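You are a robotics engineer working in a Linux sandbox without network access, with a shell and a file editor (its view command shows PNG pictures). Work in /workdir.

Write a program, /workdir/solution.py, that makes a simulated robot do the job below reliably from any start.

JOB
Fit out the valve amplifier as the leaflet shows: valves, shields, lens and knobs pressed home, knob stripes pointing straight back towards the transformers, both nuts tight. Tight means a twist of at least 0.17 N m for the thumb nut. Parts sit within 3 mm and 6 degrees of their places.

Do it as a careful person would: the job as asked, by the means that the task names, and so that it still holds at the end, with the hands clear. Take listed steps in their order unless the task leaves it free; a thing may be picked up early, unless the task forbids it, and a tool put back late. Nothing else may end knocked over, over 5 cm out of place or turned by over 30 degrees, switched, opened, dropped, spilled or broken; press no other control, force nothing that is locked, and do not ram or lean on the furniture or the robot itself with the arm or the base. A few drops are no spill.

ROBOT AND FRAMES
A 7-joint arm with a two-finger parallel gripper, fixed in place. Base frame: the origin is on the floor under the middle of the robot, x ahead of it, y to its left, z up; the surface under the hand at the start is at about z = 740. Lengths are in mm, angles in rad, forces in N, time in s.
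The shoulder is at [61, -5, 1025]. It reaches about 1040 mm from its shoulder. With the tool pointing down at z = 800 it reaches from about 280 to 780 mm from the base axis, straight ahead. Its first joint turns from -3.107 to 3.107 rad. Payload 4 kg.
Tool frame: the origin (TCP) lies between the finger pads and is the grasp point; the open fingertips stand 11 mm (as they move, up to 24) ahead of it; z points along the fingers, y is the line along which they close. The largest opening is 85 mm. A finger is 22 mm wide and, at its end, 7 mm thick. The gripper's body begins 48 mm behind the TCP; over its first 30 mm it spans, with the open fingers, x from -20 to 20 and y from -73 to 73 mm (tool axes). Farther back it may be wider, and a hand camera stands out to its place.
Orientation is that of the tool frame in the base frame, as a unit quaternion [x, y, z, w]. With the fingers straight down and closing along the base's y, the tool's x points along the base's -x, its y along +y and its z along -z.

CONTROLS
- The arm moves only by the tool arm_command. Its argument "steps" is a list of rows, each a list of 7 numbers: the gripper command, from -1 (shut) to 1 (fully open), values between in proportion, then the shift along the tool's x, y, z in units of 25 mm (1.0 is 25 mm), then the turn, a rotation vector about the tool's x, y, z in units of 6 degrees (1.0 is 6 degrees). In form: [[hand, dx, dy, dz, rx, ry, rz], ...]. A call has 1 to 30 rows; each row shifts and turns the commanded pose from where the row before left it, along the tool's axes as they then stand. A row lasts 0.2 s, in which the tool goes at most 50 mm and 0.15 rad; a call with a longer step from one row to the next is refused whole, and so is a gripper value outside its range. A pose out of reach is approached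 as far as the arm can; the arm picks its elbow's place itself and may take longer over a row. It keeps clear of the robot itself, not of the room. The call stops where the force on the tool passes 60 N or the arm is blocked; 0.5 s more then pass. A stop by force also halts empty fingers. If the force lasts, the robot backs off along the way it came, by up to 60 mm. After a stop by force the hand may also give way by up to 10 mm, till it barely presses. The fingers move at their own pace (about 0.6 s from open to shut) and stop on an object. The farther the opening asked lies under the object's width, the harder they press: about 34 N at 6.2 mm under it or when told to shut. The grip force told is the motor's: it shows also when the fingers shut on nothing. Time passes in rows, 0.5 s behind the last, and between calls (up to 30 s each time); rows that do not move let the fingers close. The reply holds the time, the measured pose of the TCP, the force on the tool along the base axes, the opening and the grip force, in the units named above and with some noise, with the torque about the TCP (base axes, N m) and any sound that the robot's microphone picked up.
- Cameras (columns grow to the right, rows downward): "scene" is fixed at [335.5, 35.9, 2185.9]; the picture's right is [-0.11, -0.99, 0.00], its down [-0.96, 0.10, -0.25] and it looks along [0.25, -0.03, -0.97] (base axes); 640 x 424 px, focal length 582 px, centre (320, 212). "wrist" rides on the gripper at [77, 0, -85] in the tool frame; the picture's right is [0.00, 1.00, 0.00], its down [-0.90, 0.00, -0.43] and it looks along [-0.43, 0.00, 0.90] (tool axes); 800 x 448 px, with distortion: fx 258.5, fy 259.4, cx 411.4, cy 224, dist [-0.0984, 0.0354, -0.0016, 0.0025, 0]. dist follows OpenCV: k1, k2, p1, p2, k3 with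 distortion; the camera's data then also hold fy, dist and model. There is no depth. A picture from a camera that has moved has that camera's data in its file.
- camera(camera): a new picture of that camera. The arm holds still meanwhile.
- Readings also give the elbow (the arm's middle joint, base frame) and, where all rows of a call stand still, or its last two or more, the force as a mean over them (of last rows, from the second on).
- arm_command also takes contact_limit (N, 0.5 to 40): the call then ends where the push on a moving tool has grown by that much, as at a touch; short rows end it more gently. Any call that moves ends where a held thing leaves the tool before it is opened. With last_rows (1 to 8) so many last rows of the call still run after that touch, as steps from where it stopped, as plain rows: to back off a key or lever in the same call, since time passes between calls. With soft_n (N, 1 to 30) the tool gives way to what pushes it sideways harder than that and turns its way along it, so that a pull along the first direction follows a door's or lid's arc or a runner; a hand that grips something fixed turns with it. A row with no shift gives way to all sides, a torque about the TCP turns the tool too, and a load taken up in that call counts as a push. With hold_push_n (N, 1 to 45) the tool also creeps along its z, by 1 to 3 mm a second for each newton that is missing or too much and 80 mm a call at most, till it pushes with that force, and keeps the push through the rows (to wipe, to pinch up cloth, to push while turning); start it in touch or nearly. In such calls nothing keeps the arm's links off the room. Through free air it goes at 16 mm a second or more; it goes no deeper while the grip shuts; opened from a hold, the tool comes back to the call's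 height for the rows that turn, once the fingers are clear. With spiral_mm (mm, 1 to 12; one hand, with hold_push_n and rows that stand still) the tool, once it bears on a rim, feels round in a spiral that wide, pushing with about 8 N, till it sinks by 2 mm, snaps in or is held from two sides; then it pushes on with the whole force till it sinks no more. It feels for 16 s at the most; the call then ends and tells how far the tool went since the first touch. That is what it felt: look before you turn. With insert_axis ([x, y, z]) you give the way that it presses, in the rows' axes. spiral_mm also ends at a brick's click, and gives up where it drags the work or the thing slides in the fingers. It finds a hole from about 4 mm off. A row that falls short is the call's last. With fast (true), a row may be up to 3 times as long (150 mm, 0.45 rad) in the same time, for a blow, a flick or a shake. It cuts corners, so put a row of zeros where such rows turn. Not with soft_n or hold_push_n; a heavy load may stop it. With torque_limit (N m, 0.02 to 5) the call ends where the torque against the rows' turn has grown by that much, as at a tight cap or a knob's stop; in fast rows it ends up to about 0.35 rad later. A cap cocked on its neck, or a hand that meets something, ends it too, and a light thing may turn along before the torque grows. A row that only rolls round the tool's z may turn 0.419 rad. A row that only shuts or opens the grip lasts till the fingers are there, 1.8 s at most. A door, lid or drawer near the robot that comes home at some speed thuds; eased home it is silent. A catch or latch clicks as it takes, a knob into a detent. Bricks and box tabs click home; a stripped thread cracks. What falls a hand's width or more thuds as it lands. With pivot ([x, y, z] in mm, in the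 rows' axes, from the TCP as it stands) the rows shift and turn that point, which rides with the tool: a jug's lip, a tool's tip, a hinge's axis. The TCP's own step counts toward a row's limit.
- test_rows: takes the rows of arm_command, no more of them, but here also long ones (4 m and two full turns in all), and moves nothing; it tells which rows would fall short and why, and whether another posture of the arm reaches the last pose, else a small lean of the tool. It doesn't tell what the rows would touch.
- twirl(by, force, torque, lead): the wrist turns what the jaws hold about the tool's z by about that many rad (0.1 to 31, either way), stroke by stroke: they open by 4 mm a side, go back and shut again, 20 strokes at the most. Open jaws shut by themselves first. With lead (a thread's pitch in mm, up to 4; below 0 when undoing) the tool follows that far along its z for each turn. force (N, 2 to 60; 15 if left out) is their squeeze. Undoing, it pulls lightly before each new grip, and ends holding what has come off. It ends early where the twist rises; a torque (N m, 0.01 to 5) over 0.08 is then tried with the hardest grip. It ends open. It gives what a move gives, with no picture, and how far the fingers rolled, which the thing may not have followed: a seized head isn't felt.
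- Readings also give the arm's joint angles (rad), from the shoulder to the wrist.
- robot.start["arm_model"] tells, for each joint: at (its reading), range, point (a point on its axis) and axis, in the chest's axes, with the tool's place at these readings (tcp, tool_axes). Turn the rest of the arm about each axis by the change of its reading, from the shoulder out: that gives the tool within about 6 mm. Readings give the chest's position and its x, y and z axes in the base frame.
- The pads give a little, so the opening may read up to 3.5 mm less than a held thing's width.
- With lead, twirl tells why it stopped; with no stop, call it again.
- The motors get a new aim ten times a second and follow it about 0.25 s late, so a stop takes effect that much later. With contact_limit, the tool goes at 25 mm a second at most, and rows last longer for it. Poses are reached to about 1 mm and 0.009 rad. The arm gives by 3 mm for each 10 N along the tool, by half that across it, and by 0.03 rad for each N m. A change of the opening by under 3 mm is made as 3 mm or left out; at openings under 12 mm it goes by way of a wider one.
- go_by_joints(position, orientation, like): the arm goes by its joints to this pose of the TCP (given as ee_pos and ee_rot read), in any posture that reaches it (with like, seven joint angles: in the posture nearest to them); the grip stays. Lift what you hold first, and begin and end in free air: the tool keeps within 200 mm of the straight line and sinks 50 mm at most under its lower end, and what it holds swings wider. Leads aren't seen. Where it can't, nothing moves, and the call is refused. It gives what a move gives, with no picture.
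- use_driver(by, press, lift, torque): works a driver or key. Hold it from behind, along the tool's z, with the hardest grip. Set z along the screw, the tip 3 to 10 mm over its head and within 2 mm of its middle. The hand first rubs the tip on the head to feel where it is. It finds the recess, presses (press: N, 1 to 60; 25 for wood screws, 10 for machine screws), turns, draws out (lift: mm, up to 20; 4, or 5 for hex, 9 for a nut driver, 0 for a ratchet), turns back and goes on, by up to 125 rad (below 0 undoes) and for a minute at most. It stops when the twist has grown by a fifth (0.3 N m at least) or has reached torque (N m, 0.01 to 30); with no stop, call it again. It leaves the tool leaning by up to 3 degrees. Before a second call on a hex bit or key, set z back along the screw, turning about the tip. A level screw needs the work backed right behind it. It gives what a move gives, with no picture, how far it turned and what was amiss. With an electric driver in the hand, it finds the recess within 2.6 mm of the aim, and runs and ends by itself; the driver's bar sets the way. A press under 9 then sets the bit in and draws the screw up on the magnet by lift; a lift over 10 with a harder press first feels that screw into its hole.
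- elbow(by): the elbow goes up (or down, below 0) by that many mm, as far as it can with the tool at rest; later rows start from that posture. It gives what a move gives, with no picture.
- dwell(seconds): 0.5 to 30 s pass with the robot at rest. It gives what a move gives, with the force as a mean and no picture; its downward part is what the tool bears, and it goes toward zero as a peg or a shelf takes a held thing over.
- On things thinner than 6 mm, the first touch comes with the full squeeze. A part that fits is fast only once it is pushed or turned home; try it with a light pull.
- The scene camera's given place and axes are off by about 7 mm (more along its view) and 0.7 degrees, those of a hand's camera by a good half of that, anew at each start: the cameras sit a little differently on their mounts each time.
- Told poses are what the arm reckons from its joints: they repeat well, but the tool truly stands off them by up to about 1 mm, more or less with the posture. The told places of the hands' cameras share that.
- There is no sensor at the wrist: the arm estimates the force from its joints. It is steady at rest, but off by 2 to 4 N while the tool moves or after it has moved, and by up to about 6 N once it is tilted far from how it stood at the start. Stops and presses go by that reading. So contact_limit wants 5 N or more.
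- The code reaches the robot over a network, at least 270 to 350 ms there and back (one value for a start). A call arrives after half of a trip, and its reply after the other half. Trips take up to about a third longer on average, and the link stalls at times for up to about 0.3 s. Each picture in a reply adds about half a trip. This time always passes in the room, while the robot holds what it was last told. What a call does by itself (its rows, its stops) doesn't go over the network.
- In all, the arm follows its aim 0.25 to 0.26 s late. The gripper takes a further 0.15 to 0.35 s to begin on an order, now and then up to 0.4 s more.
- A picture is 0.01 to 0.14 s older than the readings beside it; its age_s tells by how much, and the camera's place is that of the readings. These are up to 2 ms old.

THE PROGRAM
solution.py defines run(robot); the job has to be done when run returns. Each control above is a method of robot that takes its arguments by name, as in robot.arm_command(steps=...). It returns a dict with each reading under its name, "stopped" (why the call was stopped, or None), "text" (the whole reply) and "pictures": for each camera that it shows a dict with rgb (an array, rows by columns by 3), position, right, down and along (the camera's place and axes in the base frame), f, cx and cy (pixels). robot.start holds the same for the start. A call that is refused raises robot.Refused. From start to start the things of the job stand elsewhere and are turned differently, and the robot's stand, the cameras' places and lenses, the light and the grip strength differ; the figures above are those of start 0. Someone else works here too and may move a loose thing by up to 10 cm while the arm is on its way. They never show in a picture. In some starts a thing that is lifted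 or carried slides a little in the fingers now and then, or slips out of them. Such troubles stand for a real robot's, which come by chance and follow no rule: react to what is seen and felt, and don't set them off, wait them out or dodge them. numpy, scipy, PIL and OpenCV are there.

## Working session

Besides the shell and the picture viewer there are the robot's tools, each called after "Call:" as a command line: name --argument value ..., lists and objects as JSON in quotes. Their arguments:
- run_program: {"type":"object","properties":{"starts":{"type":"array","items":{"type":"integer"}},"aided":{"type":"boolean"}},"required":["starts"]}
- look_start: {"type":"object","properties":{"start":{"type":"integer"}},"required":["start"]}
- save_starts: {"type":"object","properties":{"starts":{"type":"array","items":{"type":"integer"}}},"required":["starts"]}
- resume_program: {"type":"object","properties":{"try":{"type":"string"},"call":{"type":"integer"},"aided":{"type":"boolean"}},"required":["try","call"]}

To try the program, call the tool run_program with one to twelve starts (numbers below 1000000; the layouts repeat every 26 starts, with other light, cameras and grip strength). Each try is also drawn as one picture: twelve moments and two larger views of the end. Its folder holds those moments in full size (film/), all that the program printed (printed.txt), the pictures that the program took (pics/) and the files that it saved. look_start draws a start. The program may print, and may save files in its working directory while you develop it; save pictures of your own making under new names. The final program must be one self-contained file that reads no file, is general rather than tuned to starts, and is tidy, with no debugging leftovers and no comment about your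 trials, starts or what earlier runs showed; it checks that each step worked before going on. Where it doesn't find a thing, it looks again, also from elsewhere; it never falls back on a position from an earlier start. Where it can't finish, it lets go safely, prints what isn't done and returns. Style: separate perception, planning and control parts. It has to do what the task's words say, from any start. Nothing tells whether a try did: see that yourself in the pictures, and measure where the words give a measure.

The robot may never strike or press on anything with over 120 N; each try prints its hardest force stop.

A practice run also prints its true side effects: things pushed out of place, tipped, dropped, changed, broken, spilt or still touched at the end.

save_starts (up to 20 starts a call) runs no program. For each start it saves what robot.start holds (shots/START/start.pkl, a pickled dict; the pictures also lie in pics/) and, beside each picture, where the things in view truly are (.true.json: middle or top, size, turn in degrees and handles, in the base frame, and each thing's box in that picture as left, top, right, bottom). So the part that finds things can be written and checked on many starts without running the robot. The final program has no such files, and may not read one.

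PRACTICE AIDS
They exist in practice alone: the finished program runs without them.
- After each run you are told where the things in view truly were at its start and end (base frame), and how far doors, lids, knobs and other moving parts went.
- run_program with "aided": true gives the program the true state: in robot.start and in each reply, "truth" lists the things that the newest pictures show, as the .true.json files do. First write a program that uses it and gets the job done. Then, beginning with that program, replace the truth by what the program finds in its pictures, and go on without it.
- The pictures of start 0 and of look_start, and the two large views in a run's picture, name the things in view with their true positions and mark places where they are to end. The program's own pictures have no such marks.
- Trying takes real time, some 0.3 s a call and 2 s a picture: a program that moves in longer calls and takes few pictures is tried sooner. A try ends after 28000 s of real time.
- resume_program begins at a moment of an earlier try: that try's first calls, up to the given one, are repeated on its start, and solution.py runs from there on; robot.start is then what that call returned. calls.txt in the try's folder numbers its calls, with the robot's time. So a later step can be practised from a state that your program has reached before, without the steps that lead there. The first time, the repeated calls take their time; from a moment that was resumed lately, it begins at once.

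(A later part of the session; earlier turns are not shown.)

```bash
cd /workdir && ls && wc -l src/* && cat src/e_job.py
```

```text
__pycache__
dev
lib.py
pics
runs
shots
solution.py
src
start0
tmp
    87 src/a1_base.py
    78 src/a2_things.py
   141 src/a3_parts.py
   275 src/b1_view.py
   306 src/b2_parts.py
   318 src/b3_room.py
    88 src/c1_kin.py
   164 src/c2_plan.py
   323 src/c3_planner.py
    77 src/c4_looks.py
   122 src/d_control.py
   478 src/e_job.py
  2457 total


# ======================================================================================
# The job
# ======================================================================================

ATTEMPTS = 18               # for each place
TIGHT = 0.25                # N m
THREAD_PITCH = 1.0
LIGHT_PUSH, TRIAL_PUSH, SPIRAL_PUSH, FULL_PUSH = 8.0, 12.0, 28.0, 36.0
MOST_SLIDE = 12.0           # how far a part may give way in the fingers while it is pressed


class Unfinished(Exception):
    """The job cannot go on."""


class Job:
    def __init__(self, robot):
        self.arm = Arm(robot)
        self.planner = Planner(Kinematics(robot.start))
        self.correction = np.zeros(6)
        self.bench = None
        self.load = None            # the held part, in the tool frame
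        self.taken_by = None        # the hold in which it was picked up
        self.fetched = set()        # parts that were laid on a free spot
        self.to_do = [kind for kind in LEAFLET_ORDER for _ in kind.places]

    def say(self, *words):
        print(*words)

    # ---- Getting about and looking ----

    def room(self):
        return self.bench.room() if self.bench else HeightMap(np.zeros(3))

    def travel(self, pose, near=None):
        """Swings through free air to a pose; False if there is no way."""
        kin, arm, room = self.planner.kin, self.arm, self.room()
        goal, _ = kin.posture(pose, *((arm.joints, 1.0) if near is None else (near, 5.0)))
        if goal is None or not hand_is_clear(room, [pose], arm.gap, roomy=True)[0]:
            return False
        if np.linalg.norm(pose.p - arm.pose.p) < 60 and np.abs(goal - arm.joints).max() < 0.3:
            return arm.follow([pose])
        route = self.planner.route(arm.joints, goal, room, arm.gap, self.load)
        if not route:
            self.say("  no route", arm.joints.round(1), goal.round(1))
        for posture in route or ():
            way = self.planner.poses_along(arm.joints, posture, 12)[1:]
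            way[-1] = pose if posture is goal else way[-1]
            if not arm.swing(way, posture):
                return False
        return bool(route) and np.linalg.norm(pose.p - arm.pose.p) < 8

    def go_over(self, hold):
        return self.travel(hold.way[-1], hold.posture)

    def shoot(self):
        return View(self.arm.picture(), self.arm.gap, self.correction)

    def look_from(self, poses):
        self.arm.set_opening(FULL_OPENING)
        return [self.shoot() for pose in poses if self.travel(self.planner.pulled_in(pose))]

    def sight_amplifier(self, pose):
        """The amplifier's rough pose, or None, and the view of it; a doubtful match gets a second look."""
        score, rough, views = 0.0, None, self.look_from([pose])
        if views:
            score, rough = find_amplifier(views[0])
        if 0.45 < score < 0.65 and 300 < np.linalg.norm(rough.p[:2]) < 950:
            views = self.look_from([overview_of(rough.p)]) or views
            score, rough = find_amplifier(views[0])
        return rough if score > 0.56 else None, views

    def find_bench(self):
        """Finds the amplifier and what stands round it, and learns how the camera is mounted."""
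        for attempt, pose in enumerate(overview_poses()):
            rough, views = self.sight_amplifier(pose)
            if not rough:
                continue
            views += self.look_from([*calibration_poses(rough, 0.3 * attempt), *survey_poses(rough, 0.03 * attempt)])
            amp, correction = calibrate(views, rough) or (None, None)
            leaflet = amp and find_leaflet(views, amp)
            if leaflet:
                self.correction = correction
                self.bench = Bench(amp, leaflet, fit_riser(views, leaflet), find_rack(views, amp, 560, 178))
                self.note_parts(views, amp.p, 640)
                self.bench.strangers = map_strangers(views, self.bench)
                return
        raise Unfinished("the amplifier and its leaflet were not found")

    def note_parts(self, views, centre, half, spare=()):
        """Looks anew for the loose parts round a centre; a known part that no view could show is kept.

        Of a spare kind one more is sought than is missing, as something else may have been taken for it.
        """
        bench, room = self.bench, self.bench.room()
        expected = [part for part in bench.loose if np.abs(part.pose.p - centre)[:2].max() < half - 60
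                    and best_views(part.pose.p, views, 1, room.clear_sight)]
        bench.loose = [part for part in bench.loose if part not in expected]
        bench.loose += find_parts(views, bench, [*bench.missing(), *spare], centre, half, expected)
        bench.guard_rest = bench.guard_rest or next((part.pose for part in bench.loose if part.kind is GUARD), None)

    def look_round(self, point):
        views, rack = self.look_from(poses_over(point)), self.bench.rack
        if views and rack and np.linalg.norm(rack.p - point) < 200:
            self.bench.rack = find_rack(views, rack, 40, 16) or rack
        self.note_parts(views, point, 200)

    def search(self, attempt, spare):
        """Looks over the whole table anew, and then over the deck for what is still missing."""
        bench = self.bench
        views = self.look_from(survey_poses(bench.amp, 0.13 * (attempt % 3 - 1)))
        self.note_parts(views, bench.amp.p, 760, spare)
        if bench.missing() or spare:
            views += self.look_from(deck_poses(bench.amp))
            bench.loose += find_fallen(views, bench, [*bench.missing(), *spare])

    # ---- Taking a part ----

    def back_out(self, hold):
        """Goes from where the tool is, at or near a hold, up the hold's way."""
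        low = self.arm.pose.shifted(way_out(hold.tool) * max(hold.way[0].p[2] - self.arm.pose.p[2], 0))
        self.arm.follow([low], 10.0)
        self.arm.follow([pose for pose in hold.way[1:] if pose.p[2] > low.p[2] or pose is hold.way[-1]])

    def look_closely(self, part, hold):
        """Goes most of the way to a hold and notes where the part lies; False if it is not about where it was.

        If the hand hides the part from here, the look before has to do.
        """
        arm = self.arm
        arm.set_opening(FULL_OPENING)
        if not self.go_over(hold):
            self.planner.mishaps.append(hold.tool)
            return False
        views, way = [self.shoot()], stand_off(hold, 65)
        if not hand_is_clear(self.room(), way, FULL_OPENING, roomy=True).all():
            arm.set_opening(hold.opening)
        if not arm.follow(way[1:]):
            self.planner.mishaps.append(hold.tool)
            self.back_out(hold)
            return False
        views.append(self.shoot())
        if max(view.share_shown(part.points(4.0)) for view in views) < 0.5:
            seen = part
        else:
            seen = fit_part(GUARD, part.pose, views) if part.kind is GUARD else examine(part, views, self.bench)
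        moved = np.linalg.norm(seen.pose.p - part.pose.p)
        self.say(f"  seen {seen.score:.2f} moved {moved:.1f} {math.degrees(angle_between(seen.pose.axis, part.pose.axis)):.0f}", seen.note and np.round(seen.note, 2))
        if self.bench.believes(seen) and moved < 12:
            tipped, part.pose, part.score = part.tipped, seen.pose, seen.score
            if part.tipped == tipped:
                return True
        self.planner.mishaps.append(hold.tool)
        self.back_out(hold)
        self.look_round(part.pose.p)
        return False

    def enter(self, hold):
        """Goes from over a hold into it; False if something is in the way."""
        arm = self.arm
        arm.set_opening(hold.opening)
        if not arm.follow([pose for pose in hold.way[1:2] if pose.p[2] < arm.pose.p[2]] + hold.way[:1], 12.0):
            return False
        arm.settle(hold.way[0])
        return arm.feel_to(hold.tool)

    def take(self, part, plan, replan):
        """Picks a part up; gives the plan as fitted to a close look, or None."""
        if not self.look_closely(part, plan.grip):
            return None
        arm, rough, plan = self.arm, plan, replan(plan.grip.tool)
        if not plan or plan.cost > rough.cost + 2.5:
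            self.say("  plan lost")
            self.planner.mishaps.append(rough.grip.tool)
            self.back_out(rough.grip)
            return None
        if self.enter(plan.grip):
            tool = arm.pose
            if part.flat:
                arm.follow([plan.grip.tool.shifted(-1.6 * Z)])
            arm.set_opening(0)
            self.say(f"  gap {arm.gap - part.kind.width:.1f} off", (tool.p - plan.grip.tool.p).round(1))
            if arm.holds(part.kind):
                self.bench.loose.remove(part)
                self.load, self.taken_by = plan.load, plan.grip
            else:
                arm.set_opening(plan.grip.opening)
        else:
            self.say("  touched", (arm.pose.p - plan.grip.tool.p).round(1))
        if not self.load:
            self.planner.mishaps.append(plan.grip.tool)
        self.back_out(plan.grip)
        if self.still_holding():
            return plan
        self.look_round(part.pose.p)
        return None

    def still_holding(self):
        if self.load and not self.arm.holds(self.load.kind):
            self.say("  lost", self.arm.gap, self.arm.pose.p.round())
            self.load = None
        return self.load is not None

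    def carry(self, release):
        """Takes the held part over a release; False if it was lost on the way or has swung in the fingers.

        The pads touch the rectifier's bulge in two points only, so that is the one part that can swing far.
        """
        if not self.go_over(release) or not self.still_holding():
            return False
        tool = self.arm.pose
        swung = self.load.kind is RECTIFIER and swung_pose(tool @ self.load.pose, tool.R[:, 1], self.shoot())
        if swung:
            self.say("  swung", round(math.degrees(angle_between(swung.axis, (tool @ self.load.pose).axis))))
            self.load = Part(RECTIFIER, tool.inverse() @ swung)
        return not swung

    # ---- Moving a part to where it is easier to take ----

    def lay_down(self, release):
        """Lays the held part on the table; True if it was let go there."""
        arm = self.arm
        if not self.carry(release):
            return False
        lowered = arm.lower(release)
        if lowered:
            arm.feel_to(release.tool.shifted(-2 * Z), 5)
            self.say("  laid", (arm.pose.p - release.tool.p).round(1))
        laid = self.still_holding() and lowered
        if laid:
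            part = Part(self.load.kind, release.tool @ self.load.pose)
            part.pose, self.load = come_to_rest(part, self.bench.supports()), None
            arm.set_opening(release.opening)
            self.bench.loose.append(part)
            self.fetched.add(part)
        self.back_out(release)
        return laid

    def put_away_load(self):
        """Lays the held part, if there is one, on a free spot, or else back where it lay."""
        attempt = 0
        while self.still_holding():
            if attempt == ATTEMPTS:
                raise Unfinished("there is no room to lay a part down")
            releases = self.planner.putting_down(self.bench, self.load, self.arm.joints)
            release = next(itertools.islice(releases, attempt, None), self.taken_by)
            if self.lay_down(release):
                self.look_round(release.tool.p)
            attempt += 1

    def fetch(self, part, plan):
        plan = self.take(part, plan, lambda like: self.planner.fetching(self.bench, part, self.arm.joints, like))
        if plan and self.lay_down(plan.release) and plan.grip.opening > part.kind.width + 15:
            self.look_round((plan.release.tool @ plan.load.pose).p)

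    def shove(self, part, plan):
        arm, before = self.arm, part.pose.p
        if not self.look_closely(part, plan.start):
            return
        start, end = (plan.start.shifted(part.pose.p - before), plan.end.shifted(part.pose.p - before))
        run = end.tool.p - start.tool.p
        if self.enter(start.shifted(8 * plan.on_top * Z)):
            if plan.on_top:
                arm.drag(start.tool, run)
            else:
                arm.feel_to(end.tool, 12)
        if np.linalg.norm(arm.pose.p - start.tool.p) < np.linalg.norm(arm.pose.p - end.tool.p):
            self.planner.mishaps.append(start.tool)
        self.say("  shoved", (arm.pose.p - end.tool.p).round(1))
        self.back_out(end.shifted((arm.pose.p - end.tool.p) * [1, 1, 0]))
        self.look_round(before + run / 2)

    # ---- Fitting a part ----

    def soundings(self, kind, lines):
        """Sets the held part down along one upright line of the tool after another.

        Yields the line, the force read in free air, and how far over its seat the part stands.
        """
        arm, seat = self.arm, lines[0].p[2]
        hover, arm.sounds = arm.pose.p[2], ""
        for line in lines:
            arm.follow([arm.pose.at_height(hover), line.at_height(hover)])
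            arm.settle(line.at_height(hover))
            unloaded = arm.force[2]
            arm.feel_to(line.at_height(seat - 8), 6)
            self.say("  touch", (arm.pose.p - lines[0].p).round(1))
            if not self.still_holding():
                return
            yield line, unloaded, arm.pose.p[2] - seat
            hover = max(seat + kind.rim + 5, arm.pose.p[2] + 4)

    def press_home(self, kind, release):
        """Finds the hole or the collar under the held part and presses it home; True if it snapped."""
        arm, seat, bottomed = self.arm, release.p[2], 0
        spirals = [4, 6, 8] if kind.rubs else []
        for line, unloaded, short in self.soundings(kind, probing_lines(release, kind)):
            arm.press_down(line, unloaded, FULL_PUSH if short < 5 else TRIAL_PUSH, FULL_PUSH, seat - MOST_SLIDE)
            self.say("  press", (arm.pose.p - release.p).round(1), arm.snapped)
            if spirals and not arm.snapped and arm.pose.p[2] > seat + 6:
                arm.spiral_in(spirals.pop(0), SPIRAL_PUSH)
                self.say("  spiral", (arm.pose.p - release.p).round(1), arm.snapped)
            bottomed += arm.pose.p[2] < seat + 5
            if arm.snapped or bottomed == 2 or arm.pose.p[2] < seat - 0.7 * MOST_SLIDE:
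                break
        return arm.snapped

    def set_on_studs(self, kind, release):
        """Lowers the held guard or nut over the studs; True if it went down over them."""
        arm, lines, highest = self.arm, probing_lines(release, kind), None
        for line, unloaded, short in self.soundings(kind, lines[:7] + lines):
            if highest is None or short < highest - 0.5:
                arm.press_down(line, unloaded, LIGHT_PUSH, LIGHT_PUSH, release.p[2] - 4)
                short = arm.pose.p[2] - release.p[2]
                self.say("  press", (self.arm.pose.p - release.p).round(1), False)
            highest = max(short, highest or short)
            if short < (max(4, highest - 13) if kind is GUARD else max(7.5, highest - 3)):
                return True
        return False

    def stripe_error(self, place):
        """How far the stripe of the knob in the fingers is turned from straight back, or None if it is not seen."""
        seat = self.bench.seat(KNOB, place, KNOB.yaws[0])
        seen = stripe_pose(Pose(seat.R, self.arm.pose(self.load.pose.p)), self.shoot(), 60)
        self.say("  stripe", seen and round(math.degrees(wrap(bearing(seen.R[:, 0]) - bearing(seat.R[:, 0]))), 1))
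        return seen and wrap(bearing(seen.R[:, 0]) - bearing(seat.R[:, 0]))

    def slip_on_shaft(self, release):
        """Finds the shaft under the held knob; gives the force read in free air, or None if it is not found."""
        arm, on_shaft, spirals = self.arm, release.p[2] + 6, [4, 6, 8]
        for line, unloaded, _ in self.soundings(KNOB, probing_lines(release, KNOB)):
            if arm.pose.p[2] > on_shaft:
                arm.press_down(line, unloaded, LIGHT_PUSH, LIGHT_PUSH, on_shaft)
                self.say("  press", (arm.pose.p - release.p).round(1), False)
            if arm.pose.p[2] > on_shaft and spirals:
                arm.spiral_in(spirals.pop(0), LIGHT_PUSH)
                self.say("  spiral", (arm.pose.p - release.p).round(1), arm.snapped)
            if arm.pose.p[2] <= on_shaft:
                return unloaded
        return None

    def fit_knob(self, place, release):
        """Slips the held knob on its shaft, turns its stripe straight back and presses it home; True if it snapped."""
        arm, shaft = self.arm, self.bench.seat(KNOB, place).p
        error = self.stripe_error(place)
        unloaded = None if error is None else self.slip_on_shaft(release.turned(-Z * error, shaft))
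        if unloaded is None:
            return False
        for _ in range(4):
            error = self.stripe_error(place)
            if abs(error or 0) < math.radians(1.7):
                break
            arm.twist(-error, shaft)
        if not arm.snapped:
            arm.press_down(arm.pose, unloaded, FULL_PUSH, FULL_PUSH, release.p[2] - MOST_SLIDE)
        self.say("  press", (arm.pose.p - release.p).round(1), arm.snapped)
        return arm.snapped

    def straddle_nut(self, place):
        """Brings the open fingers round a nut that sits on its stud; gives the hold."""
        for _ in range(4):
            hold = self.planner.screwing(self.bench, place, self.arm.joints)
            if not hold:
                break
            if self.go_over(hold):
                if self.enter(hold):
                    return hold
                self.back_out(hold)
            self.planner.mishaps.append(hold.tool)
        raise Unfinished("a nut on its stud could not be taken hold of")

    def tighten(self, place):
        """Screws down a nut that sits on its stud."""
        arm, hold, confirmed = self.arm, self.straddle_nut(place), 0
        for _ in range(25):
            confirmed = confirmed + 1 if arm.screw_down(6, TIGHT, THREAD_PITCH) else 0
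            self.say("  twirl", (arm.pose.p - hold.tool.p).round(1), confirmed, arm.text.split("fingers rolled")[-1].split())
            if arm.gap < NUT.width + 6:
                arm.set_opening(hold.opening)
            rolled = axes_from(hold.tool.axis, arm.pose.R[:, 0])
            if confirmed == 2:
                break
            arm.settle(Pose(rolled, hold.tool.p))
        self.back_out(replace(hold, way=[Pose(rolled, pose.p) for pose in hold.way]))
        if confirmed < 2:
            raise Unfinished("a nut did not get tight")

    def seat(self, kind, place, release):
        """Brings the held part from over its place on to it; True if it got there."""
        if not self.arm.lower(release):
            self.say("  touched on the way down", (self.arm.pose.p - release.tool.p).round(1))
            return False
        if kind in (GUARD, NUT):
            return self.set_on_studs(kind, release.tool)
        return self.fit_knob(place, release.tool) if kind is KNOB else self.press_home(kind, release.tool)

    def install(self, part, place, plan):
        arm, kind = self.arm, part.kind
        plan = self.take(part, plan, lambda like: self.planner.fitting(self.bench, part, place, arm.joints, like))
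        if not plan or not self.carry(plan.release):
            return
        seated = self.seat(kind, place, plan.release)
        if seated:
            self.bench.fitted[kind, place] = Part(kind, plan.release.tool @ plan.load.pose)
            self.load = None
            arm.set_opening(plan.release.opening)
        elif self.still_holding():
            self.planner.mishaps.append(plan.release.tool)
        self.back_out(plan.release)
        if seated and kind is NUT:
            self.tighten(place)

    # ---- The whole job ----

    def moves(self, kind, place, shove_first):
        """Moves that would bring a place a step nearer to being filled, the most promising first."""
        planner, bench, near = self.planner, self.bench, self.arm.joints
        parts = sorted((part for part in bench.loose if part.kind is kind),
                       key=lambda part: (part not in self.fetched, planner.trouble_at(part.pose.p)))
        last_resorts = []
        if parts and shove_first:
            yield self.shove, parts[0], planner.shoving(bench, parts[0], near)
        for part in parts:
            direct = None if part.tipped or part.on_deck else planner.fitting(bench, part, place, near)
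            if direct and (direct.cost < 8 or part in self.fetched):
                yield self.install, part, place, direct
            fetch = planner.fetching(bench, part, near) if part.tipped or part not in self.fetched else None
            if fetch and fetch.grip.cost < 10:
                yield self.fetch, part, fetch
            last_resorts += [(self.install, part, place, direct), (self.fetch, part, fetch)]
        for part in parts:
            yield self.shove, part, planner.shoving(bench, part, near)
        yield from last_resorts

    def fill(self, kind, place):
        setbacks = 0
        for attempt in range(ATTEMPTS):
            missing, mishaps = len(self.bench.missing()), len(self.planner.mishaps)
            moves = self.moves(kind, place, shove_first=setbacks % 3 == 2)
            action, *arguments = next((move for move in moves if move[-1]), [None])
            if action:
                self.say(kind.name, place, {"install": "fit"}.get(action.__name__, action.__name__), arguments[0].pose.p[:2].round(), arguments[0].tipped, round(getattr(arguments[-1], "cost", 0), 1))
                action(*arguments)
                self.put_away_load()
            if (kind, place) in self.bench.fitted:
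                return
            setbacks = setbacks + 1 if len(self.planner.mishaps) > mishaps else 0
            if not action or len(self.bench.missing()) > missing or attempt % 6 == 5:
                self.say(f"{kind.name} search")
                self.search(attempt, [] if action or kind in self.bench.missing() else [kind])
        raise Unfinished(f"a {kind.name} could not be found or fitted")

    def work(self):
        self.find_bench()
        for kind in LEAFLET_ORDER:
            for place in sorted(kind.places, key=lambda place: -np.linalg.norm(self.bench.seat(kind, place).p[:2])):
                self.fill(kind, place)
                self.to_do.remove(kind)

    def let_go(self):
        """Rises clear of everything and lays down what is still held."""
        self.arm.feel_to(self.planner.pulled_in(self.arm.pose.at_height(max(self.arm.pose.p[2], TRAVEL_Z))), 15)
        self.put_away_load()


def run(robot):
    job = Job(robot)
    for step in (job.work, job.let_go):
        try:
            step()
        except (Unfinished, robot.Refused) as reason:
            print("Stopped:", reason)
    if job.to_do:
        print("Not fitted:", ", ".join(kind.name for kind in job.to_do))
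    else:
        print("All parts are fitted and both nuts are tight.")
```

```bash
cd /workdir && cat src/b3_room.py
```

```text
# ---- What else stands on the table ----


def find_rack(views, guess, span, spread):
    """The pose of the valve rack, found by its holes within a span and so many degrees of a guess; or None."""
    def rack_print(x, y):
        holes = np.any([np.hypot(x - a, y - b) < r for a, b, r in RACK_HOLES], axis=0)
        board = (np.abs(x) < RACK_SIZE[0] / 2) & (np.abs(y) < RACK_SIZE[1] / 2)
        return np.where(holes, -1, 0.25 * board), (np.abs(x) < 108) & (np.abs(y) < 63)

    def shade(view):
        light, redness, yellowness = cv2.split(view.tones())
        return [np.where((yellowness > -0.17) & (redness < 0.15), (light - yellowness).clip(-0.6, 0.2), 0)]

    pose = guess.at_height(TABLE_Z + RACK_SIZE[2])
    for span, step, yaws in ((span, 4.0, degrees_range(spread, 4)), (10, 1.0, degrees_range(4, 0.5))):
        image = mosaic(views, plane_grid(pose, span + 124, span + 124, step), shade)[0]
        score, pose = slide_and_turn(image + 0.01 * np.sin(np.indices(image.shape).sum(axis=0) * 2.0),
                                     pose, step, rack_print, 124, yaws)
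    return pose if score > 0.45 else None


def carve(views, amp, points):
    """Where on a level grid space may be filled: no view looks through it at bare wood or at the amplifier."""
    empty = np.zeros(points.shape[:2], bool)
    chassis = amp(loft_points([(z, -164, 164, -114, 114) for z in (0, -DECK_HEIGHT)], 20))
    for view in views:
        bare = view.bare.copy()
        view.cover(bare, chassis, 1)
        values, clear = view.flatten(bare, points)
        empty |= clear & (values > 0)
    return ~empty


def find_leaflet(views, amp):
    """The rough pose of the leaflet's lower edge, found as a wide thing behind the amplifier, or None."""
    def outline(x, y):
        return (y > 0) & (np.abs(x) < LEAFLET_SIZE[0] / 2), (np.abs(x) < 260) & (y > -40) & (y < 70)

    frame = Pose(turn(Z, bearing(amp.p) - math.pi / 2), [*amp.p[:2], RISER_Z + 6]) @ Pose(np.eye(3), 180 * Y)
    filled = carve(views, amp, plane_grid(frame, 560, 560, 5.0))
    score, pose = slide_and_turn(filled, frame, 5.0, outline, 280, degrees_range(50, 1))
    return pose.shifted(-6 * Z) if score > 0.6 else None


def fit_riser(views, leaflet):
    """The pose of the riser under the leaflet, fitted to the edges of the shadow between its legs."""
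    (half, drop), t = RISER_OPENING, np.linspace(0, 1, 30)[:, None]
    legs = [side * half * X - (drop + 3 + 60 * t) * Z for side in (-1, 1)]
    edges = np.vstack([(2 * t - 1) * (half - 9) * X - drop * Z, *legs])
    band = (edges + np.repeat([Z, -X, X], len(t), axis=0) * np.linspace(-4.5, 4.5, 6)[:, None, None]).reshape(-1, 3)
    lights = [np.log(cv2.GaussianBlur(view.rgb.mean(axis=2), (0, 0), 0.6) + 8) for view in views]

    def contrast(poses):
        points, total = np.array([pose(band) for pose in poses]), 0
        for view, light in zip(views, lights):
            values, clear = (layer.reshape(len(poses), 2, 3, -1) for layer in view.flatten(light, points))
            steps = np.diff(values.mean(axis=2), axis=1)[:, 0]
            total += np.sum(steps.clip(-0.4, 0.4) * clear.all(axis=(1, 2)), axis=1)
        return total

    poses = [leaflet @ Pose(turn(Z, yaw), [x, y, 0])
             for x in range(-28, 29, 4) for y in range(-21, 22, 3) for yaw in degrees_range(4.5, 1.5)]
    return climb(contrast, poses[contrast(poses).argmax()], [X, Y], [Z / half], (2, 2, 1))


def disc(radius):
    return cv2.getStructuringElement(cv2.MORPH_ELLIPSE, (2 * round(radius) + 1,) * 2)


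class HeightMap:
    """The height of the highest thing over each square millimetre round a centre."""

    HALF = 800

    def __init__(self, centre, heights=None):
        self.centre = centre
        self.heights = np.full((2 * self.HALF + 1,) * 2, TABLE_Z, np.float32) if heights is None else heights
        self.widened = {0: self.heights}

    def copy(self):
        return HeightMap(self.centre, self.heights.copy())

    def grid(self, z, step):
        return plane_grid(Pose(np.eye(3), [*self.centre[:2], z]), self.HALF, self.HALF, step)

    def cells(self, points):
        return tuple(np.clip(points[..., i] - (self.centre[i] - self.HALF - 0.5), 0, 2 * self.HALF).astype(np.int32)
                     for i in (1, 0))

    def at(self, points, margin=0):
        """The greatest height within a margin round each point."""
        if margin not in self.widened:
            known = max(m for m in self.widened if m < margin)
            kernel = disc(margin - known) if margin < 20 else np.ones((2 * (margin - known) + 1,) * 2, np.uint8)
            self.widened[margin] = cv2.dilate(self.widened[known], kernel)
        return self.widened[margin][self.cells(points)]

    def footprint(self, points, margin=0):
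        """The cells under the convex hull of some points, as a window of the map and a mask in it."""
        row, column = self.cells(points)
        top, left = max(row.min() - margin, 0), max(column.min() - margin, 0)
        window = self.heights[top:row.max() + margin + 1, left:column.max() + margin + 1]
        mask = np.zeros(window.shape, np.uint8)
        fill_hull(mask, np.column_stack([column - left, row - top]), 1)
        return window, cv2.dilate(mask, disc(margin)) > 0

    def erase(self, points, margin):
        window, mask = self.footprint(points, margin)
        window[mask] = TABLE_Z

    def add_block(self, pose, x, y, half_x, half_y, height):
        corners = pose([(x + i * half_x, y + j * half_y, height) for i in (-1, 1) for j in (-1, 1)])
        window, mask = self.footprint(corners)
        window[mask] = np.maximum(window[mask], corners[0, 2])

    def add_part(self, part):
        points = part.points(0.7)
        np.maximum.at(self.heights, self.cells(points), points[:, 2].astype(np.float32))

    def clear_sight(self, point, eye):
        """True if nothing taller than a lying part stands between a point and a camera."""
        ray = point + np.outer(np.linspace(0, 1, 60), eye - point)
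        ray = ray[ray[:, 2] > point[2] + 38]
        return bool(np.all(self.at(ray) < ray[:, 2]))


@dataclass
class Bench:
    """What is known of the things on the table."""

    amp: Pose
    leaflet: Pose
    riser: Pose
    rack: Pose = None
    guard_rest: Pose = None
    strangers: HeightMap = None                      # things that are no part of the job
    loose: list = field(default_factory=list)
    fitted: dict = field(default_factory=dict)       # by (kind, place)

    def seat(self, kind, place, yaw=0.0):
        return self.amp @ Pose(turn(Z, yaw), [*place, kind.seat])

    def missing(self):
        """The kind of each part whose whereabouts are not known."""
        known = [part.kind for part in [*self.loose, *self.fitted.values()]]
        return [kind for kind in LEAFLET_ORDER for _ in kind.places[known.count(kind):]]

    def on_table(self, points, margin=0):
        """True for points over the stretch of table that is worked on."""
        x, y, _ = np.moveaxis(self.riser.inverse()(points), -1, 0)
        return (np.abs(x) < BENCH_HALF_WIDTH - margin) & (y > margin - BENCH_DEPTH) & (y < WALL_DEPTH - 7 - margin)

    def over_deck(self, points):
        return np.all(np.abs(self.amp.inverse()(points)[..., :2]) < [165, 115], axis=-1)

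    def doubt_at(self, points):
        """By how many times a part has to show better at these points than on the bare table."""
        return np.where(self.strangers.at(points) > TABLE_Z, 1.55, 1.0) if self.strangers else 1.0

    def trust_at(self, room, points):
        """From 0 to 1, how well a part that seems to be at these points may be on the table there."""
        return (self.on_table(points, -25) & (room.at(points) < DECK_Z - 5)) / self.doubt_at(points)

    def believes(self, part):
        """True if a part shows well enough for where it is seen; dark corners of the deck look much like a knob."""
        return part.score > LIKELY * (1.4 if part.on_deck and part.kind is KNOB else self.doubt_at(part.pose.p))

    def screens(self):
        """The riser with the leaflet, and the amplifier, each as points on its outline."""
        width, depth, height = LEAFLET_SIZE
        return [self.riser(loft_points([(-20, -RISER_HALF_WIDTH, RISER_HALF_WIDTH, -10, WALL_DEPTH),
                                        (height, -width / 2, width / 2, depth - 10, depth)], 30)),
                self.amp(loft_points([(z, -160, 160, -110, 110) for z in (0, -20)], 30))]

    def supports(self, on_deck=False):
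        """A height map of what a part may lie on: the deck, or else the table and the rack, short of its rim."""
        supports = HeightMap(self.amp.p)
        if on_deck:
            supports.add_block(self.amp, 0, 0, 200, 150, 0)
        elif self.rack:
            supports.add_block(self.rack, 0, 0, RACK_SIZE[0] / 2 - 3, RACK_SIZE[1] / 2 - 3, 0)
        return supports

    def room(self, without=()):
        """A height map of all but the given parts."""
        room = self.strangers.copy() if self.strangers else HeightMap(self.amp.p)
        room.add_block(self.amp, 0, 0, 162, 112, 0)
        for places, half_x, half_y, height in DECK_BLOCKS:
            for x, y in places:
                room.add_block(self.amp, x, y, half_x, half_y, height)
        width, depth, height = LEAFLET_SIZE
        for y in np.arange(-4, WALL_DEPTH, 4):
            room.add_block(self.leaflet, 0, y + 2, width / 2 + 3, 2, min((y + 8) / depth, 1) * height)
        room.add_block(self.riser, 0, WALL_DEPTH / 2, RISER_HALF_WIDTH, WALL_DEPTH / 2 + RISER_OVERHANG, 2)
        for x in range(-700, 701, 100):
            room.add_block(self.riser, x, WALL_DEPTH + 30, 50, 30, 800)
        if self.rack:
            room.add_block(self.rack, 0, 0, RACK_SIZE[0] / 2, RACK_SIZE[1] / 2, 0)
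        for block in GUARD_REST_BLOCKS if self.guard_rest else ():
            room.add_block(self.guard_rest.at_height(TABLE_Z), *block)
        for part in [*self.loose, *self.fitted.values()]:
            if part not in without:
                room.add_part(part)
        return room


class DeckView(View):
    """A view for parts on the amplifier's deck: what is known to stand there is hidden, and the deck counts as wood."""

    def __init__(self, view, bench):
        self.rgb, self.lens, self.tones, self.clear = view.rgb, view.lens, view.tones, view.clear.copy()
        for places, half_x, half_y, height in [*DECK_BLOCKS, (RINGS, 20, 20, 0)]:
            for x, y in places:
                block = [(z, x - half_x - 1, x + half_x + 1, y - half_y - 1, y + half_y + 1) for z in (0, height)]
                self.cover(self.clear, bench.amp(loft_points(block, 40)), 0)
        for part in bench.fitted.values():
            self.cover(self.clear, part.points(4.0), 0)

    def colours(self):
        light, redness, yellowness = cv2.split(self.tones())
        wood, *others = colour_fits(light, redness, yellowness)
        deck = ramp(light, -0.75, -0.45) * ramp(np.abs(redness + 0.16), 0.14, 0.08)
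        cheek = ramp(light, -0.1, -0.3) * ramp(np.abs(redness - 0.05), 0.18, 0.12)
        ground = np.maximum(wood, np.maximum(deck, cheek) * ramp(np.abs(yellowness + 0.18), 0.14, 0.09))
        return (np.vstack([ground] + [fit * (1 - ground) for fit in others]) * 255).astype(np.uint8)


def map_strangers(views, bench, step=5.0):
    """A height map of whatever stands on the table and is none of the known things."""
    strangers = HeightMap(bench.amp.p)
    standing = bench.on_table(strangers.grid(TABLE_Z, step))
    heights = np.full(standing.shape, TABLE_Z, np.float32)
    for z in TABLE_Z + np.arange(8, 140, 10):
        standing &= carve(views, bench.amp, strangers.grid(z, step))
        heights[standing] = z + 12
    strangers.heights[:] = cv2.resize(heights, strangers.heights.shape, interpolation=cv2.INTER_NEAREST)
    strangers.erase(bench.amp(loft_points([(0, -162, 162, -112, 112)] * 2)), 14)
    for part in bench.loose:
        strangers.erase(part.points(4.0), 20)
    solid = cv2.morphologyEx(strangers.heights, cv2.MORPH_OPEN, np.ones((13, 13), np.uint8))
    return HeightMap(bench.amp.p, cv2.dilate(solid, disc(6)))


def leaning_in_rack(views, bench, room):
    """Rough poses of small valves that stand or lean in the rack's holes."""
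    for x, y, _ in RACK_HOLES if bench.rack else ():
        hole = bench.rack([x, y, -4])
        near = best_views(hole, views, 3, room.clear_sight)
        poses = [Pose(R, hole + R[:, 2] * SMALL.top * 0.75)
                 for R in [np.eye(3)] + [turn(Z, yaw) @ turn(Y, 0.42) for yaw in degrees_range(165, 30)]]
        scores = [Likeness(SMALL, pose, near)([pose])[0] for pose in poses]
        if max(scores) > 0.35:
            yield poses[np.argmax(scores)]


def examine(part, views, bench):
    """A roughly known part as these views show it."""
    if part.kind is GUARD:
        return examine_guard(part.pose, views, bench.guard_rest)
    if part.on_deck:
        views = [DeckView(view, bench) for view in views]
    if not part.kind.lying:
        return examine_standing(part, views, bench.supports(part.on_deck))
    if abs(part.spine[2]) > 0.6:
        return fit_part(part.kind, part.pose, views, free=True, rough=2.5)
    return examine_lying(part.kind, part.pose, views, bench.supports(part.on_deck))


def likeliest(found, wanted, bench):
    """The best of some found parts, as many of each kind as are wanted, and no two in one place."""
    wanted, chosen = list(wanted), []
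    for part in sorted(filter(bench.believes, found), key=lambda part: -part.score):
        if part.kind in wanted and not any(overlap(part, other) for other in chosen + bench.loose):
            chosen.append(part)
            wanted.remove(part.kind)
    return chosen


def find_parts(views, bench, wanted, centre, half, expected=()):
    """The likeliest parts of the wanted kinds in a square round a centre, where some may be expected to lie."""
    room = bench.room()
    trust = functools.partial(bench.trust_at, room)

    def near(pose):
        return best_views(pose.p, views, 4, room.clear_sight)

    proposed = propose(views, resting_models(wanted, TABLE_Z), [*centre[:2], TABLE_Z + 14], half, bench.screens(), trust)
    found = [part for part in (examine(part, near(part.pose), bench) for part in proposed) if trust(part.pose.p)]
    found += [examine(part, near(part.pose), bench) for part in expected]
    if SMALL in wanted:
        found += [fit_part(SMALL, pose, near(pose), free=True) for pose in leaning_in_rack(views, bench, room)]
    return likeliest(found, wanted, bench)


def find_fallen(views, bench, wanted):
    """The likeliest parts of the wanted kinds among what lies on the amplifier's deck."""
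    room, wanted = bench.room(), [kind for kind in wanted if kind is not GUARD]
    deck_views = [DeckView(view, bench) for view in views]
    proposed = propose(deck_views, resting_models(wanted, DECK_Z), bench.amp.p + 14 * Z, 230, (), bench.over_deck)
    found = [examine(part, best_views(part.pose.p, views, 4, room.clear_sight), bench) for part in proposed]
    return likeliest(found, wanted, bench)


def find_on_end(views, bench, wanted):
    """The likeliest valves and shields of the wanted kinds among what stands on its end on the table."""
    room, found = bench.room(), []
    for kind in {kind for kind in wanted if kind.lying}:
        upright = Pose(np.eye(3), (TABLE_Z + kind.top) * Z)
        poses = [upright, end_over_end(upright)] if kind is SHIELD else [upright]
        level = [*bench.amp.p[:2], TABLE_Z + 2 * kind.top - 5]
        for part in propose(views, {kind: poses}, level, 760, bench.screens(), functools.partial(bench.trust_at, room)):
            near = best_views(part.pose.p, views, 4, room.clear_sight)
            found += [fit_part(kind, pose.shifted(part.pose.p * [1, 1, 0]), near) for pose in poses]
    return likeliest(found, wanted, bench)
```

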